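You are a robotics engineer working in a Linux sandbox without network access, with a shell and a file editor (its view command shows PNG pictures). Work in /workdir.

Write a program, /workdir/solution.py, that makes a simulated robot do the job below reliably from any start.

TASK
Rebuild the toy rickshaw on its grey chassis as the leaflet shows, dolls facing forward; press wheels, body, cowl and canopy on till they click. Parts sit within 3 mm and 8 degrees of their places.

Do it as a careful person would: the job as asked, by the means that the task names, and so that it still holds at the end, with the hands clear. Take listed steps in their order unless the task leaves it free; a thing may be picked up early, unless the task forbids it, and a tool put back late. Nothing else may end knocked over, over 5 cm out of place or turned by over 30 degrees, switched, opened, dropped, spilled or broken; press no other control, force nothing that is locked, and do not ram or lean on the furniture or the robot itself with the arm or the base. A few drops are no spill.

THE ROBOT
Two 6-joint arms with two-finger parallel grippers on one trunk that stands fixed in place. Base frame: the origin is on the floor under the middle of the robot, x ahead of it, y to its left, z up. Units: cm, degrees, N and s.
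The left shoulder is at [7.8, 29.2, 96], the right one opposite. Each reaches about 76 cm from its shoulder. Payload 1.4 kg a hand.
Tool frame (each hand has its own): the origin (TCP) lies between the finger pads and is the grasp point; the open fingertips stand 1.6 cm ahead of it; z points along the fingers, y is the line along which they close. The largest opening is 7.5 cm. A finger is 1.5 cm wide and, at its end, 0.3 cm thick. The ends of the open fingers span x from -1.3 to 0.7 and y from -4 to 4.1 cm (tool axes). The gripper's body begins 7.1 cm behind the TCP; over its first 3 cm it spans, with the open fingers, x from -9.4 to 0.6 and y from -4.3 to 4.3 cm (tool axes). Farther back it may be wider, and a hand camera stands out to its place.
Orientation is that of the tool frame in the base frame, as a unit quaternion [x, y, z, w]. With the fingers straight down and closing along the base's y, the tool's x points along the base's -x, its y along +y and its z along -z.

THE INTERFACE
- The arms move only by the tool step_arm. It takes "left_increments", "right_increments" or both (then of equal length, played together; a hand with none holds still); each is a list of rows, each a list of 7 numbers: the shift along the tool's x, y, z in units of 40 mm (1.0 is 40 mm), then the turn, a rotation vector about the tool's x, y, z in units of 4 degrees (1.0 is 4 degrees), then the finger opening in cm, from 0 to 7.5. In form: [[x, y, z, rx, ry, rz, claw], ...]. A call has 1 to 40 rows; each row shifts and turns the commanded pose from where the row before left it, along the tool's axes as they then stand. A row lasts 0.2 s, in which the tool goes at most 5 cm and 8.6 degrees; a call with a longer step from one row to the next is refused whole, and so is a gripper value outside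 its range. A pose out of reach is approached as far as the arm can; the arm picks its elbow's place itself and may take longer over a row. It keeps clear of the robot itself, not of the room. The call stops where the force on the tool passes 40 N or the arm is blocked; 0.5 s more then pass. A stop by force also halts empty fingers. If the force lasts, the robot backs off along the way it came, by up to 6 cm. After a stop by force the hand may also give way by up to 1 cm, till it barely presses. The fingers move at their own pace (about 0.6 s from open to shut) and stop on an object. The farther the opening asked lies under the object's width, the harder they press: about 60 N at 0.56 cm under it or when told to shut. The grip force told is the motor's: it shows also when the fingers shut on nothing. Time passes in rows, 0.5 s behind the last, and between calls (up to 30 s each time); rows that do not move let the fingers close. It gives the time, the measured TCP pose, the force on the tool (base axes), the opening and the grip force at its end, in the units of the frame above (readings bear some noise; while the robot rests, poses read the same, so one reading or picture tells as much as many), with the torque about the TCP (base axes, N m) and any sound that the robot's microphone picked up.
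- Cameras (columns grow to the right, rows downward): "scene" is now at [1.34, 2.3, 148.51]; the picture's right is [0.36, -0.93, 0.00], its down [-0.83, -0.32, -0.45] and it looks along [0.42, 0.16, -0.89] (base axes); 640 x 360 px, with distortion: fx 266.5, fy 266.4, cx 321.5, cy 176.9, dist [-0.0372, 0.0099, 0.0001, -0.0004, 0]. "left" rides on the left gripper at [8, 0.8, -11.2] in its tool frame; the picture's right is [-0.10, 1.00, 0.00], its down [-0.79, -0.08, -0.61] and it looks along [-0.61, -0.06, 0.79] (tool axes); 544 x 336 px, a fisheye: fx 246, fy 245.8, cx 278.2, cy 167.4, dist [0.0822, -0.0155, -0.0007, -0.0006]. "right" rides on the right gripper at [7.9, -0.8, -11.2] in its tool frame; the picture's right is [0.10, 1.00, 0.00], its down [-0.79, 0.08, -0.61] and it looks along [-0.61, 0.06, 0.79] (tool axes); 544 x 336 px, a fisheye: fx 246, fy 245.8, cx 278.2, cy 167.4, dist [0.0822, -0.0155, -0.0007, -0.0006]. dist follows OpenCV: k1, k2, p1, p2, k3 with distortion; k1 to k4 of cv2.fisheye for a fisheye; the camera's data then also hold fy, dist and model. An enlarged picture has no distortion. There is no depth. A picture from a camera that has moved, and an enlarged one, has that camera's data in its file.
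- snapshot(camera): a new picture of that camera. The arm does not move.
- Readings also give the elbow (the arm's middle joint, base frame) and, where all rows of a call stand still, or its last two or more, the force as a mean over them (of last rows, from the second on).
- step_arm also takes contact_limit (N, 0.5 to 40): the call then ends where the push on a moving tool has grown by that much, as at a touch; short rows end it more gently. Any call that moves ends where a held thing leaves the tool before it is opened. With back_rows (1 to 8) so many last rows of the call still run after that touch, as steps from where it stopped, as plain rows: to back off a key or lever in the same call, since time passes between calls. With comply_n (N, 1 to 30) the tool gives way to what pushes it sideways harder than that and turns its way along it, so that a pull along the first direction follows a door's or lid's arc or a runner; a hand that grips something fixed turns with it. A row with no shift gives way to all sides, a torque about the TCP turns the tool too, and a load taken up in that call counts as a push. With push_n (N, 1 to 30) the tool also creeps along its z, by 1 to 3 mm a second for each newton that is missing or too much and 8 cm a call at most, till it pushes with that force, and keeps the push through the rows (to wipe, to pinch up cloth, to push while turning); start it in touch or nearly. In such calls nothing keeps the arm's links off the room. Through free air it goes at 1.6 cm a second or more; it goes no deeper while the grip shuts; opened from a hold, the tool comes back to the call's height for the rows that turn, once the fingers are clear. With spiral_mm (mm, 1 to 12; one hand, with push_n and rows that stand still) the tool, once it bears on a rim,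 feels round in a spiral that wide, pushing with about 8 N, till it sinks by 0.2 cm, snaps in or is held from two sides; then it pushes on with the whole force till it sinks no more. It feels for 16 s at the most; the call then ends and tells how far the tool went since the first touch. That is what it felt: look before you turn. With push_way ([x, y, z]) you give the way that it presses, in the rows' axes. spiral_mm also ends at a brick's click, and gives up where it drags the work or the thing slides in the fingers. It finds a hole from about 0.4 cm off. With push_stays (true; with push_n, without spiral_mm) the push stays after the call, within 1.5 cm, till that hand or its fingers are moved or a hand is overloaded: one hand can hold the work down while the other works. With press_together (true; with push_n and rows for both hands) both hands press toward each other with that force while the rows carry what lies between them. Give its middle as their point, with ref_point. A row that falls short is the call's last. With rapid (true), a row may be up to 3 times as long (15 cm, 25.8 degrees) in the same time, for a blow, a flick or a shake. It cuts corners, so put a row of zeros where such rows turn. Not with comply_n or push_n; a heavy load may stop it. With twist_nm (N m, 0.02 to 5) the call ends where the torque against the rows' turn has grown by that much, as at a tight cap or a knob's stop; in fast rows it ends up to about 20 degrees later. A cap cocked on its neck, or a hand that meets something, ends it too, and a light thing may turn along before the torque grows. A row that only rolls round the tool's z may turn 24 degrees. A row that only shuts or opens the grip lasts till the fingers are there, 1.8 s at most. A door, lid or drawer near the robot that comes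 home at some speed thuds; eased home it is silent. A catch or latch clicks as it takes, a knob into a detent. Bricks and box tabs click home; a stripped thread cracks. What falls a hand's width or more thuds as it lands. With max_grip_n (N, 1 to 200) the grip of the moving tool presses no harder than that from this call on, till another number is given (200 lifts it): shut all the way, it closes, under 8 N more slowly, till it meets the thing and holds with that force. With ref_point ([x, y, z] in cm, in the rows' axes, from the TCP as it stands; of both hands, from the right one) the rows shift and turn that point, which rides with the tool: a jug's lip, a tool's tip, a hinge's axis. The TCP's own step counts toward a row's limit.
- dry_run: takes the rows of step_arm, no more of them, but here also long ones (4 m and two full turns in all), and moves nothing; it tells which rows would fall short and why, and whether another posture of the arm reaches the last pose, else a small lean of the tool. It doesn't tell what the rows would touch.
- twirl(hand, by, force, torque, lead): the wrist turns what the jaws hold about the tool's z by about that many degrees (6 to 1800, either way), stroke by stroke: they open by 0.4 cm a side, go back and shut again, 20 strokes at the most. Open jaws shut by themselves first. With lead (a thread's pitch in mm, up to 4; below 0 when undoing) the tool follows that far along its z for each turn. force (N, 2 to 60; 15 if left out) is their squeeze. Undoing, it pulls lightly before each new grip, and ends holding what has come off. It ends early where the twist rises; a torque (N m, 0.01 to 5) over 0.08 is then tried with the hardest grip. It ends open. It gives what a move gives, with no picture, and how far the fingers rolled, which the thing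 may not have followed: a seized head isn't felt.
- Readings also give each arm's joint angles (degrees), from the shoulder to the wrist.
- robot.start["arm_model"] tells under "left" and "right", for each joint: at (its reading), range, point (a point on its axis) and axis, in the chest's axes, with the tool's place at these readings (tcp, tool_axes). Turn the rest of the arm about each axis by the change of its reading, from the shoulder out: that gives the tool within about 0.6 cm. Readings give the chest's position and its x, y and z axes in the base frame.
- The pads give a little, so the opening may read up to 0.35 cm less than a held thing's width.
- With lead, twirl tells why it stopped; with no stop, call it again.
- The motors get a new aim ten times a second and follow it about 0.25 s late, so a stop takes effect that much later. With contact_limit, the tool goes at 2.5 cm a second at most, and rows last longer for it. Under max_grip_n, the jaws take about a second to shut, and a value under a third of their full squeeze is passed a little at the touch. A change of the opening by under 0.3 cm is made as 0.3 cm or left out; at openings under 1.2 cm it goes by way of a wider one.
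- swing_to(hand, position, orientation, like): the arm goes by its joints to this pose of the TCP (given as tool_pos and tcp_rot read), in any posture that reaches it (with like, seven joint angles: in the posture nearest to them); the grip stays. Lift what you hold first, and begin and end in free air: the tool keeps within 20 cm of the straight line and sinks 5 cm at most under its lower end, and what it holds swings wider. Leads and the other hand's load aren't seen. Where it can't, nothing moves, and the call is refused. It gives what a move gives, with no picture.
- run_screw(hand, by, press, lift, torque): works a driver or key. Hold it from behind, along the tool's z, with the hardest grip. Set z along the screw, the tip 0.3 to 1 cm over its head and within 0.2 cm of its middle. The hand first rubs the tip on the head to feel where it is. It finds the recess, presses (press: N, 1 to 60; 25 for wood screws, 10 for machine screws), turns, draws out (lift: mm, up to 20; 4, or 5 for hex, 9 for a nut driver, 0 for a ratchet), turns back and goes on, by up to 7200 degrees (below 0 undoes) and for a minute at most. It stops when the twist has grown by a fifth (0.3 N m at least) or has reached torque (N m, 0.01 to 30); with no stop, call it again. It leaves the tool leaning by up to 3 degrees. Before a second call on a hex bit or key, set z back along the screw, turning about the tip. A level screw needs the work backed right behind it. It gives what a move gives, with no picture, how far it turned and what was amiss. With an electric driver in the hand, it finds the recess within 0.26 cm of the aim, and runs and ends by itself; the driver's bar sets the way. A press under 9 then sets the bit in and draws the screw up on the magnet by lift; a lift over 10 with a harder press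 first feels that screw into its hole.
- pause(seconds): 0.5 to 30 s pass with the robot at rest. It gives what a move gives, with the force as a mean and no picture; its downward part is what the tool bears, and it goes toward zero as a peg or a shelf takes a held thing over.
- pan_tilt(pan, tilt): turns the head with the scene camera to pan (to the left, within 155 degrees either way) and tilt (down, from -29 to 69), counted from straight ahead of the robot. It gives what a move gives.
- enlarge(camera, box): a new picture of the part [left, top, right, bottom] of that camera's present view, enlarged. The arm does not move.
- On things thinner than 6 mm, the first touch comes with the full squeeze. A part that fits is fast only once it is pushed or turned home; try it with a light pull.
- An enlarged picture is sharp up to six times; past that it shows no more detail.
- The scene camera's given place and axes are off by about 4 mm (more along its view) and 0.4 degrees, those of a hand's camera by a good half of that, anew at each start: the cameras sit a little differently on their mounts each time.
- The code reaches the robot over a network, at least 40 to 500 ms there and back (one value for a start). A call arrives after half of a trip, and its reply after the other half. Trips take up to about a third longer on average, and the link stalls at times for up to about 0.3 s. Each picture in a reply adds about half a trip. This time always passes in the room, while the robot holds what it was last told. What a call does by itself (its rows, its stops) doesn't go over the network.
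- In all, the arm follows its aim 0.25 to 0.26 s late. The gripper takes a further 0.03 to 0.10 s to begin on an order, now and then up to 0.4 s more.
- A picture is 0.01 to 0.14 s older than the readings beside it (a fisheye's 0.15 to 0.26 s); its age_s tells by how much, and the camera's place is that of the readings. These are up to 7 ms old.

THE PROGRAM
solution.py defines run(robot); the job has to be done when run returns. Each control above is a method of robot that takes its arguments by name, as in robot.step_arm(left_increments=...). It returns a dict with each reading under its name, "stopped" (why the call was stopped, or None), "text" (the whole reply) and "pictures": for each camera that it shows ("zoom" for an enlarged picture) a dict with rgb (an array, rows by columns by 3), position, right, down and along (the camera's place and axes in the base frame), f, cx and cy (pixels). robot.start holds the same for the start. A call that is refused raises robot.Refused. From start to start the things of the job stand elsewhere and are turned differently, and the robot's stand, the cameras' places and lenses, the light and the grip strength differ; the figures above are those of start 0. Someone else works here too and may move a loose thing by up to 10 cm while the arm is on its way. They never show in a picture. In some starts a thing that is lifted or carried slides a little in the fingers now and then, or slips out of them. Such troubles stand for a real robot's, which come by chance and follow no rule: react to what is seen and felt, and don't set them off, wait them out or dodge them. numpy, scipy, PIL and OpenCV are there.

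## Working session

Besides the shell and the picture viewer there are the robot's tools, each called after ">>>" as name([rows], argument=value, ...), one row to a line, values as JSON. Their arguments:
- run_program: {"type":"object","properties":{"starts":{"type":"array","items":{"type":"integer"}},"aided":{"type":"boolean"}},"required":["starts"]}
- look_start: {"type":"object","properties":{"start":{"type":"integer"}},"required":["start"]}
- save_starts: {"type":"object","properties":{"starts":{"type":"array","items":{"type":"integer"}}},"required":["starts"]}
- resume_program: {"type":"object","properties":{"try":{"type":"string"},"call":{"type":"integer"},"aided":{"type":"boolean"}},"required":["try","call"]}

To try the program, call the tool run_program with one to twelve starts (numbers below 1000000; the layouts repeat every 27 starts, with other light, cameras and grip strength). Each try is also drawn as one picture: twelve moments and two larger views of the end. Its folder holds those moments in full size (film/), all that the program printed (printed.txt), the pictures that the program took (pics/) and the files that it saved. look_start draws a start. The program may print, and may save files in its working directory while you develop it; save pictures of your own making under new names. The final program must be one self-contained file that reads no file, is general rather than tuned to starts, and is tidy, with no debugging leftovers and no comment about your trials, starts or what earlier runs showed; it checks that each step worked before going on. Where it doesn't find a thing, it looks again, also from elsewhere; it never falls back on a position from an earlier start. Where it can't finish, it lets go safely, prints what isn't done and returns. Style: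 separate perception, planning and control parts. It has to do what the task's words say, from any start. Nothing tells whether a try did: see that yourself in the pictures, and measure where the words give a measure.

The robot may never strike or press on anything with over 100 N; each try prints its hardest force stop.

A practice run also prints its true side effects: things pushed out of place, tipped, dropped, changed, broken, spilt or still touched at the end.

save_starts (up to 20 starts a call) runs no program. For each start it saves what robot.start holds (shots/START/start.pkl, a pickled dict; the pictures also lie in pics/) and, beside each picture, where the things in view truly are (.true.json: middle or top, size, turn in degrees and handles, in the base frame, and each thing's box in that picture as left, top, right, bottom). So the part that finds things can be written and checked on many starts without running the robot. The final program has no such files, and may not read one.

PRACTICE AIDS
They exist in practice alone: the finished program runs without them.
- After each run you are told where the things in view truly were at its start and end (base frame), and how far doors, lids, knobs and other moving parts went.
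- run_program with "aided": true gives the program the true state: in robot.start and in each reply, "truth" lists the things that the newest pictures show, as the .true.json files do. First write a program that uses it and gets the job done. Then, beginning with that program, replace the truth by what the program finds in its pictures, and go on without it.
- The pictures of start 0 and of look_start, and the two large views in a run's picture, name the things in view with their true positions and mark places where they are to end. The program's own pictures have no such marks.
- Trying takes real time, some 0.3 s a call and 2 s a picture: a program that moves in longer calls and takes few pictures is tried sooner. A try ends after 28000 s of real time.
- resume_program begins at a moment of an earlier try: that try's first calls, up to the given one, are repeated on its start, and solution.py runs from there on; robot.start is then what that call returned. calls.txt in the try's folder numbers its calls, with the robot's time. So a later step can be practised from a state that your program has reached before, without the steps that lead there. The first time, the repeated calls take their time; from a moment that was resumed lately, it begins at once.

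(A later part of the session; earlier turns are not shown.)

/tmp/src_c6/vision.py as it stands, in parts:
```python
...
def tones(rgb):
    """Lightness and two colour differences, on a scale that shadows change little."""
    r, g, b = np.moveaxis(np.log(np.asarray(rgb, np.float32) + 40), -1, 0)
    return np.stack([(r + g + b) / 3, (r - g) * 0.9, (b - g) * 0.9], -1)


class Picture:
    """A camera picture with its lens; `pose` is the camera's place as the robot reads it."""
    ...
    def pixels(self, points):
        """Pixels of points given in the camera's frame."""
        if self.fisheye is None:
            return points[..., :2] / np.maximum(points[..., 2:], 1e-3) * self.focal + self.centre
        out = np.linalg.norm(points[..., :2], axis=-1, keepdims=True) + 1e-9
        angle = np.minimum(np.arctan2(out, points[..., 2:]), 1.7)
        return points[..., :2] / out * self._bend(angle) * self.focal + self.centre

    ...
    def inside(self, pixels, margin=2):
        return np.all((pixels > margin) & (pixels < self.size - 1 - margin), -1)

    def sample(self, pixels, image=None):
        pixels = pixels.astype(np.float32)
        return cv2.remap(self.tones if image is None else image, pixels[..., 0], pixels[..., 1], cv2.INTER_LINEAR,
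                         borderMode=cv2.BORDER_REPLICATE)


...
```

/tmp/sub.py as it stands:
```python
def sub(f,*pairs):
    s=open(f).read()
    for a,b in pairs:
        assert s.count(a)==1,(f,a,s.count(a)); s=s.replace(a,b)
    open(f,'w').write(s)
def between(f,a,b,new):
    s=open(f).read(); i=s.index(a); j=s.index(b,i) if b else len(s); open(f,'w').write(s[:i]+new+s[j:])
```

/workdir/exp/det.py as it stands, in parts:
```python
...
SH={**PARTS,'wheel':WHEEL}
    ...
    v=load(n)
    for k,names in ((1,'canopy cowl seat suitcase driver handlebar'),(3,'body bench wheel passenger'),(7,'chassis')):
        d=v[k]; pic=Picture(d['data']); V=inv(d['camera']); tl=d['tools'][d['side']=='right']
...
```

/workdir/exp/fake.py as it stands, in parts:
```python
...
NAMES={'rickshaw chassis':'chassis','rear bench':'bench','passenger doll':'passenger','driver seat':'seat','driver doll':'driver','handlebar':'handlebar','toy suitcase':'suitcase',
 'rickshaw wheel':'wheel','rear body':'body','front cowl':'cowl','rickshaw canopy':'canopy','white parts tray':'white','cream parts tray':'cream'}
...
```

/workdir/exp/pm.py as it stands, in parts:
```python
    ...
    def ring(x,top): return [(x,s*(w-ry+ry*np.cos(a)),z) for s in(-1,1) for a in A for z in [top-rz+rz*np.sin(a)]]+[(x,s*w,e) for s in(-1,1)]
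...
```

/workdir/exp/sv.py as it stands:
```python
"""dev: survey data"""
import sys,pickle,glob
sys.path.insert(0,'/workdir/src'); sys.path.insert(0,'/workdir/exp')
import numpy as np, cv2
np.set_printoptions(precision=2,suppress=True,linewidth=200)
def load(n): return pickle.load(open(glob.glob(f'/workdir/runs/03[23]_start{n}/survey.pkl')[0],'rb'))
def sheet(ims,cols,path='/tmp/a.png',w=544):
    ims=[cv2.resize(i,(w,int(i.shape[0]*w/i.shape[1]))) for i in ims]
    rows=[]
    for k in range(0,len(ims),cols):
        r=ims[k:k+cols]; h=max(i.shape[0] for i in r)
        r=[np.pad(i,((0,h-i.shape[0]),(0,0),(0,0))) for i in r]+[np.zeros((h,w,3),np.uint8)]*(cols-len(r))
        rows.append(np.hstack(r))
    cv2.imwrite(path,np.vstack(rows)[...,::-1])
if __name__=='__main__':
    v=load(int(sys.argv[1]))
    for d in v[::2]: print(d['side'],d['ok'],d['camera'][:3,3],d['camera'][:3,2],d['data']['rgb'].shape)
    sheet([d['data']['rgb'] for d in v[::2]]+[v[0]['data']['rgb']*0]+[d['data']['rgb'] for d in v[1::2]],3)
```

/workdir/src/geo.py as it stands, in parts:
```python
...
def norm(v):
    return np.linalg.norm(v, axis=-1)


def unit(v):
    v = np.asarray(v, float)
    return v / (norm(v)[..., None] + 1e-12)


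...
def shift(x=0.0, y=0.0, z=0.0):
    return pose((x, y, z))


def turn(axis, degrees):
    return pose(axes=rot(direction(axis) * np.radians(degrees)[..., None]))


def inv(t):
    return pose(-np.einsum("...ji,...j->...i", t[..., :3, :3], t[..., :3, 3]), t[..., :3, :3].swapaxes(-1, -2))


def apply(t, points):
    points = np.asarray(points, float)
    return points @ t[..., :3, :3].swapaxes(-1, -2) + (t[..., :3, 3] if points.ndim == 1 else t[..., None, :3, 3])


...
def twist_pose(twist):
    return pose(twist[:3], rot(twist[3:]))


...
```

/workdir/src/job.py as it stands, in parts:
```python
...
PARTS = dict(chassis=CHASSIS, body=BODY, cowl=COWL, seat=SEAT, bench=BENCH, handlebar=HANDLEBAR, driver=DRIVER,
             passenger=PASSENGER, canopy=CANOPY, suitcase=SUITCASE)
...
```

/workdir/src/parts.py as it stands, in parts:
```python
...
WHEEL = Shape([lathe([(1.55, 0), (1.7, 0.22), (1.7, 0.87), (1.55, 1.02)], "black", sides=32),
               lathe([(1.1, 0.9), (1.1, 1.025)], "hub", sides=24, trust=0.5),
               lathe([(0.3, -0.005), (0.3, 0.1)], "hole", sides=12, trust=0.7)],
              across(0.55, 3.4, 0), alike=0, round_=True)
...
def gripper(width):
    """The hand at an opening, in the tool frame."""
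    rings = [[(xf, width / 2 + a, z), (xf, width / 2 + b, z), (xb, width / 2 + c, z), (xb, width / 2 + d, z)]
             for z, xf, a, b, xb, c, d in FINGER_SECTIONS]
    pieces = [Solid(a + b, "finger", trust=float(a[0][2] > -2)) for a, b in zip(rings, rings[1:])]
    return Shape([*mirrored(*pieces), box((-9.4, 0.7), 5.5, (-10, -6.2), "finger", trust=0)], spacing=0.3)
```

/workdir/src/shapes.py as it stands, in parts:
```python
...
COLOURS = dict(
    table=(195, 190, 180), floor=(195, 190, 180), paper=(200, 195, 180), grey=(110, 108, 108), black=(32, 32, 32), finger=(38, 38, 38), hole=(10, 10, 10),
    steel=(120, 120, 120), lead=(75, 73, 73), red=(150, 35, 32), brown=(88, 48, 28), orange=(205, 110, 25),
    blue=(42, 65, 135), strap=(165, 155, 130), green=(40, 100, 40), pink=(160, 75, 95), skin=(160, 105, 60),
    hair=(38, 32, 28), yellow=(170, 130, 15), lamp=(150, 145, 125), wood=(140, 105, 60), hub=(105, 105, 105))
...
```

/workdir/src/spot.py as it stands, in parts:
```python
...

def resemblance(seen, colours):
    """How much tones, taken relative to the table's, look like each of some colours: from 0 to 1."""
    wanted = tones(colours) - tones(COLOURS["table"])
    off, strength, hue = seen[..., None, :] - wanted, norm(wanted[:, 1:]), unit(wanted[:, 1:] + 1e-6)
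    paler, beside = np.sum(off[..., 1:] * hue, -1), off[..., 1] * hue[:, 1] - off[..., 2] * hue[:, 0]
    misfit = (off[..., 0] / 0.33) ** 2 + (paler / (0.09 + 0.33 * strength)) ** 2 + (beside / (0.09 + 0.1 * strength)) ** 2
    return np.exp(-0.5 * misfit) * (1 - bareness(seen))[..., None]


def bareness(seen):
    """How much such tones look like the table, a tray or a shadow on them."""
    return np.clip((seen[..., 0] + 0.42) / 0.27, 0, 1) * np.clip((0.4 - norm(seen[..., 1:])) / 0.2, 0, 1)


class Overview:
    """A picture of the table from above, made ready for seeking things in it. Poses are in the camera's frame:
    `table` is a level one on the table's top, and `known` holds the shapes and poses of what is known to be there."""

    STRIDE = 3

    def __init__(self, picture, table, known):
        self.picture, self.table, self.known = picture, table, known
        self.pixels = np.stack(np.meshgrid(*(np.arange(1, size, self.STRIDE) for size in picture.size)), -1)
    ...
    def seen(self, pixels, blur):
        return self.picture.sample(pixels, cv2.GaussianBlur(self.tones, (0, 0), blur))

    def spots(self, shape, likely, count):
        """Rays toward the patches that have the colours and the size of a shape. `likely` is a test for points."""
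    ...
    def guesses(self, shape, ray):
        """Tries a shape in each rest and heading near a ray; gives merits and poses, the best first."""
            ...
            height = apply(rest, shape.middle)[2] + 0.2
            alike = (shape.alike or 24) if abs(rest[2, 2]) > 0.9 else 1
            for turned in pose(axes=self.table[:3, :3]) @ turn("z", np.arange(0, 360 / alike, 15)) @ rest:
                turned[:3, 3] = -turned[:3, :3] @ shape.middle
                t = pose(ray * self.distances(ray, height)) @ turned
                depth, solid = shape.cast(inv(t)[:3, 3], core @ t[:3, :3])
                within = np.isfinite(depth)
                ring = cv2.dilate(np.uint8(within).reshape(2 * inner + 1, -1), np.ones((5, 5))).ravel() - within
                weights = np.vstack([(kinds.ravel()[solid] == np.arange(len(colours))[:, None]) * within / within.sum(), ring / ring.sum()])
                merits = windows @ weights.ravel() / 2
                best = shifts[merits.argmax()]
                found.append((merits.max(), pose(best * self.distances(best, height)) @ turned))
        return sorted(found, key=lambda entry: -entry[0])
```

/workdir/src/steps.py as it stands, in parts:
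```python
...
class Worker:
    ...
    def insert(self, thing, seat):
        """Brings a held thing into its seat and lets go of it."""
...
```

```bash
cd /workdir && python - <<'E'
exec(open('/tmp/sub.py').read())
sub('/workdir/src/shapes.py',("green=(40, 100, 40), pink=(160, 75, 95), skin=(160, 105, 60)","green=(40, 80, 40), pink=(140, 65, 80), skin=(140, 90, 55)"),("grey=(110, 108, 108)","grey=(120, 118, 118)"))
between('/workdir/src/spot.py','def resemblance','class Overview','''def resemblance(seen, colours):
    """How much tones, taken relative to the table's, look like each of some colours lit from above: from 0 to 1."""
    wanted = 0.75 * (tones(colours) - tones(COLOURS["table"]))
    off, strength, hue = seen[..., None, :] - wanted, norm(wanted[:, 1:]), unit(wanted[:, 1:] + 1e-6)
    paler, beside = np.sum(off[..., 1:] * hue, -1), off[..., 1] * hue[:, 1] - off[..., 2] * hue[:, 0]
    misfit = (off[..., 0] / 0.33) ** 2 + (paler / (0.07 + 0.35 * strength)) ** 2 + (beside / (0.07 + 0.15 * strength)) ** 2
    return np.exp(-0.5 * misfit) * np.clip(norm(seen)[..., None] / norm(wanted) * 4 - 0.8, 0, 1)


def bareness(seen):
    """How much such tones look like the table, a tray or a faint shadow on them."""
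    return np.clip((seen[..., 0] + 0.45) / 0.35, 0, 1) * np.clip((0.4 - norm(seen[..., 1:])) / 0.2, 0, 1)


''')
E
cat > /tmp/m.py <<'E'
import sys; sys.path.insert(0,'/workdir/exp')
from det import *
ims=[]
for n,k in ((0,7),(12,7),(15,9),(11,7),(3,1),(15,1)):
    d=load(n)[k]; pic=Picture(d['data']); V=inv(d['camera']); tl=d['tools'][d['side']=='right']
    ov=Overview(pic,V@shift(z=74),[(gripper(round(tl[0],2)),V@tl[1])]); S=ov.seen(ov.pixels,1)
    g=cv2.GaussianBlur(pic.tones[...,0],(0,0),.8); e=np.hypot(cv2.Sobel(g,-1,1,0),cv2.Sobel(g,-1,0,1))/8
    ims+=[pic.rgb,*(np.repeat(np.uint8(255*np.clip(x,0,1))[...,None],3,2) for x in (resemblance(S,SH['chassis' if k>1 else 'handlebar'].main_colours).max(-1),e/.04))]
sheet(ims,6,w=300)
E
python /tmp/m.py
```

```text
(no output)
```

View /tmp/a.png

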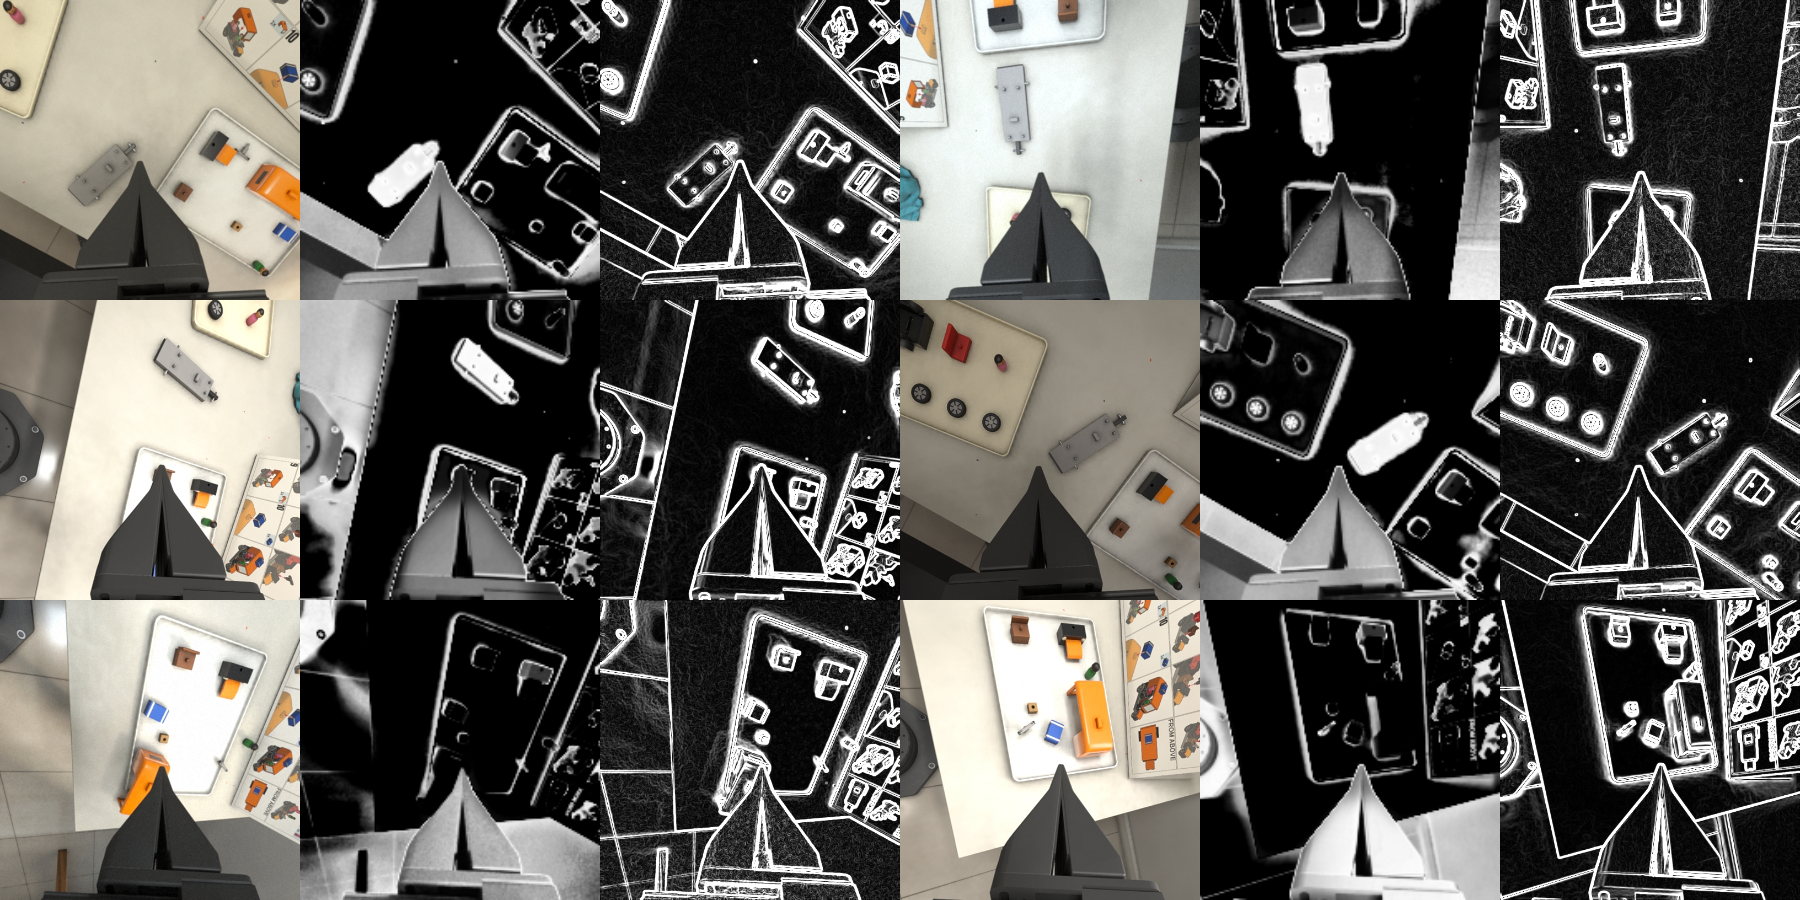

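```bash
cd /workdir && python - <<'E'
exec(open('/tmp/sub.py').read())
sub('/workdir/src/spot.py',('''                weights = np.vstack([(kinds.ravel()[solid] == np.arange(len(colours))[:, None]) * within / within.sum(), ring / ring.sum()])
                merits = windows @ weights.ravel() / 2
''','''                inside = (kinds.ravel()[solid] == np.arange(len(colours))[:, None]) * within
                merits = windows[:, :inside.size] @ inside.ravel() / within.sum() * (windows[:, inside.size:] @ ring / ring.sum())
'''))
E
cat > exp/det.py <<'E'
"""dev: template stage of the detector against truth"""
from sv import *
from spot import *
from job import PARTS
from parts import *
from fake import NAMES,true_pose
import time
SH={**PARTS,'wheel':WHEEL}
cv2.setNumThreads(1)
if __name__=='__main__':
  rows={}
  for n in range(17):
    v=load(n)
    for k,names in ((1,'canopy cowl seat suitcase driver handlebar'),(3,'body bench wheel passenger'),(7,'chassis')):
        d=v[k]; pic=Picture(d['data']); V=inv(d['camera']); tl=d['tools'][d['side']=='right']
        ov=Overview(pic,V@shift(z=74),[(gripper(round(tl[0],2)),V@tl[1])])
        for name in names.split():
            sh=SH[name]; T=[t for t in d['truth'] if NAMES.get(t['name'])==name]; true=[0]; false=[0]
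            for ray in ov.spots(sh,lambda p:(p[:,0]>20)&(p[:,0]<80),8):
                m,t=ov.guesses(sh,ray)[0]; t=d['camera']@t; e=min([norm(apply(t,sh.middle)-x['centre']) for x in T],default=99)
                (true if e<4.5 else false).append(m)
            rows.setdefault(name,[]).append(f'{100*max(true):2.0f}/{100*max(false):2.0f}' if T else f'--/{100*max(false):2.0f}')
  for k,r in rows.items(): print(f'{k:10}',*r)
E
cd exp && time OMP_NUM_THREADS=1 python det.py
```

```text
canopy     57/36 30/20 49/30 30/27 57/35 41/29 65/30 53/37 44/24 33/30 40/29 48/26 50/32 40/40 44/30 51/28 49/30
cowl       44/28  0/59 40/44 63/35 50/27 43/31 61/25 69/30 56/25 59/31 54/35 68/37 41/33 64/29 65/27 46/38 61/36
seat       56/25 62/34 55/23 68/27  0/25 50/26 45/25 66/24 62/26 62/29 56/25 62/24 61/26 66/23 67/29 58/25 48/24
suitcase   64/30  0/19 59/33 54/31 56/32 43/28  0/17  0/32 56/28 53/32 55/29  0/19 54/30  0/30 49/32 54/26  0/18
driver     47/30 18/24  0/29 45/22 52/31 46/21 49/29 51/25 22/20 52/20 46/20 47/19 45/21 38/24 48/22 52/32 50/21
handlebar  54/46  0/60 59/44 70/60 70/58 73/50 50/54 61/52 67/49 61/51 62/49  0/51 66/55 63/48  0/59 60/64  0/49
body       65/37 66/37  0/56 61/35 66/40 65/38 63/38 69/32 64/44 64/40 66/44 59/40 67/37 55/43 67/35 63/47 53/39
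bench      70/ 6 56/ 0 71/ 7 67/25 72/ 7 68/10 65/28 67/32 69/ 9 65/ 9 68/10 65/ 9 73/ 9 59/21 59/ 0 71/11 63/30
wheel      66/36 72/33 65/49 64/36 66/35 65/37 60/46 69/32 67/37 68/36 71/41 66/34 73/32 58/33 65/34 68/35 57/36
passenger  48/29  0/26 50/30 50/30 53/28 56/30 57/33 39/25 53/28 50/30 57/31 61/30 58/24 47/30  0/24 55/25 54/22
chassis    87/47 87/51 87/56 87/56 85/58 90/60 78/58 85/59 83/59 83/61 89/54 88/64 84/47 80/66 76/52 81/65 84/65
real	1m35.850s
user	1m33.138s
sys	0m0.530s
```

```bash
cd /workdir && cat > /tmp/l.py <<'E'
import sys; sys.path.insert(0,'/workdir/exp')
from det import *
ims=[]
for n in range(17):
    v=load(n); L=[t for d in v for t in d['truth'] if 'leaflet' in t['name']]
    W=[t for d in v for t in d['truth'] if 'white' in t['name']]
    print(n,L and (L[0]['centre'],L[0]['yaw'],L[0]['size']), W and np.round(apply(inv(shift(*W[0]['centre'])@turn('z',W[0]['yaw'])),L[0]['centre']),1) if L else '')
    if L and n in (2,6,7,12,13,16):
        T=shift(*L[0]['centre'][:2],74)@turn('z',L[0]['yaw']+90)
        s,y=np.meshgrid(np.arange(31,-3,-.08),np.arange(25,-25,-.08),indexing='ij')
        P=np.dstack([-9.65+s*9.65/28.2,y,s*26.5/28.2]); d=v[5]; pic=Picture(d['data'])
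        ims.append(pic.sample(pic.pixels(apply(inv(d['camera'])@T,P.reshape(-1,3)).reshape(P.shape)),pic.rgb))
sheet(ims,3,w=625)
E
python /tmp/l.py
```

```text
0 ([70.9, -8.7, 87.3], -98.0, [42.0, 19.3, 26.5]) [-3.  26.7 12.5]
1 [] 
2 ([74.0, -2.7, 87.3], -90.0, [42.0, 19.3, 26.5]) [-6.2 27.2 12.5]
3 [] 
4 ([71.0, -11.9, 87.3], -88.0, [42.0, 19.3, 26.5]) [ 0.4 28.1 12.5]
5 ([79.2, -12.8, 87.3], -90.0, [42.0, 19.3, 26.5]) [ 4.2 24.4 12.5]
6 ([67.0, -11.8, 87.3], -91.0, [42.0, 19.3, 26.5]) [-6.3 24.1 12.5]
7 ([73.8, -23.9, 87.3], -92.0, [42.0, 19.3, 26.5]) [ 0.9 25.  12.5]
8 ([72.5, -15.1, 87.3], -91.0, [42.0, 19.3, 26.5]) [ 1.5 23.3 12.5]
9 ([71.4, -14.4, 87.3], -88.0, [42.0, 19.3, 26.5]) [-5.7 23.1 12.5]
10 ([74.6, -18.1, 87.3], -94.0, [42.0, 19.3, 26.5]) [-2.3 27.2 12.5]
11 ([70.9, -25.9, 87.3], -88.0, [42.0, 19.3, 26.5]) [ 4.3 29.4 12.5]
12 ([75.1, -10.6, 87.3], -95.0, [42.0, 19.3, 26.5]) [-5.9 27.2 12.5]
13 ([72.7, -19.3, 87.3], -89.0, [42.0, 19.3, 26.5]) [-1.6 25.5 12.5]
14 ([74.5, -20.8, 87.3], -93.0, [42.0, 19.3, 26.5]) [-11.8  25.3  12.5]
15 ([78.8, -13.9, 87.3], -100.0, [42.0, 19.3, 26.5]) [-1.3 26.3 12.5]
16 ([67.4, -16.4, 87.3], -86.0, [42.0, 19.3, 26.5]) [-1.8 24.4 12.5]
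```

View /tmp/a.png

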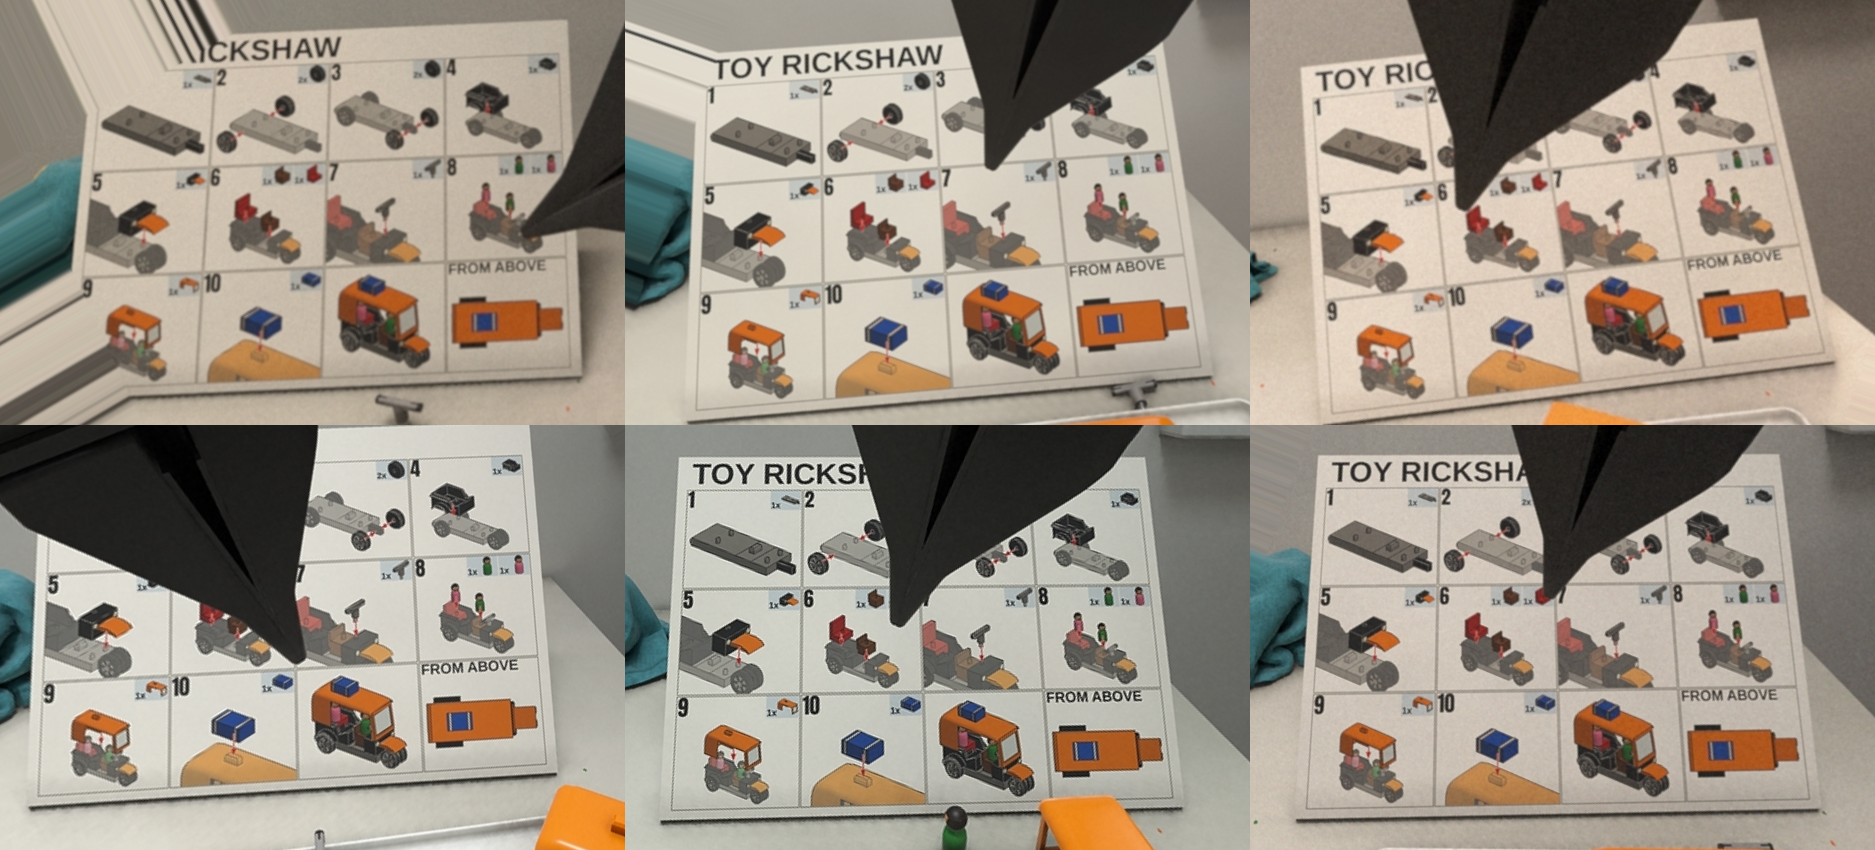

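```bash
cd /workdir && cat > /tmp/l2.py <<'E'
import sys; sys.path.insert(0,'/workdir/exp')
from det import *
from scipy.optimize import least_squares
n=13; v=load(n); L=[t for d in v for t in d['truth'] if 'leaflet' in t['name']]
T=shift(*L[0]['centre'][:2],74)@turn('z',L[0]['yaw']+90); d=v[5]; pic=Picture(d['data'])
c=np.array([(55,33),(518,33),(557,381),(36,395)],float); s=31-c[:,1]*.08; y=25-c[:,0]*.08
px=pic.pixels(apply(inv(d['camera'])@T,np.c_[-9.65+s*9.65/28.2,y,s*26.5/28.2]))
def f(x): return (pic.pixels(apply(inv(d['camera'])@T@twist_pose(x[:6])@shift(-9.65)@turn('y',27),[(0,21,x[6]),(0,-21,x[6]),(0,-21,0),(0,21,0)]))-px).ravel()
r=least_squares(f,[0]*6+[29.7]); print(r.x[:3],np.degrees(r.x[3:6]),r.x[6],r.fun)
S,Y=np.meshgrid(np.arange(31,-1,-.04),np.arange(22,-22,-.04),indexing='ij')
im=pic.sample(pic.pixels(apply(inv(d['camera'])@T@twist_pose(r.x[:6])@shift(-9.65)@turn('y',27),np.dstack([S*0,Y,S]).reshape(-1,3)).reshape(*S.shape,3)),pic.rgb)
g=im.mean(2); from scipy.signal import find_peaks
for prof,co in ((np.percentile(g,75,0),Y[0]),(np.percentile(g,75,1),S[:,0])):
    p,q=find_peaks(-prof,prominence=6,width=1); print(co[p],q['prominences'].round(),q['widths']*.04)
# side views of the leaflet
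sheet([load(n)[k]['data']['rgb'] for n,k in ((2,1),(4,7),(6,7),(16,7),(0,7),(12,9))],3,w=450)
E
python /tmp/l2.py
```

```text
[ 0.07  1.26 -0.76] [0.31 3.71 2.4 ] 30.082362461004504 [ 0.02  0.    0.01 -0.01 -0.01 -0.01 -0.01  0.01]
[ 20.56  20.24  19.68  19.    10.16   2.64   2.12  -0.04  -2.12  -5.08 -10.16 -20.24 -20.6  -20.84] [ 9. 45.  7.  7. 57.  6.  6. 51. 34. 26. 54. 39.  7.  7.] [0.54 0.14 9.54 9.54 0.26 2.65 2.65 0.29 1.57 1.05 0.28 0.17 0.46 0.46]
[30.32 29.32 27.12 21.12 18.32 11.6  11.36  9.56  0.72  0.2  -0.16] [  8.  87.  50.  24.  53.  14.  14.  49.  52.   9. 129.] [0.11 0.33 0.17 2.91 0.27 3.68 3.68 0.28 0.15 0.36 0.28]
```

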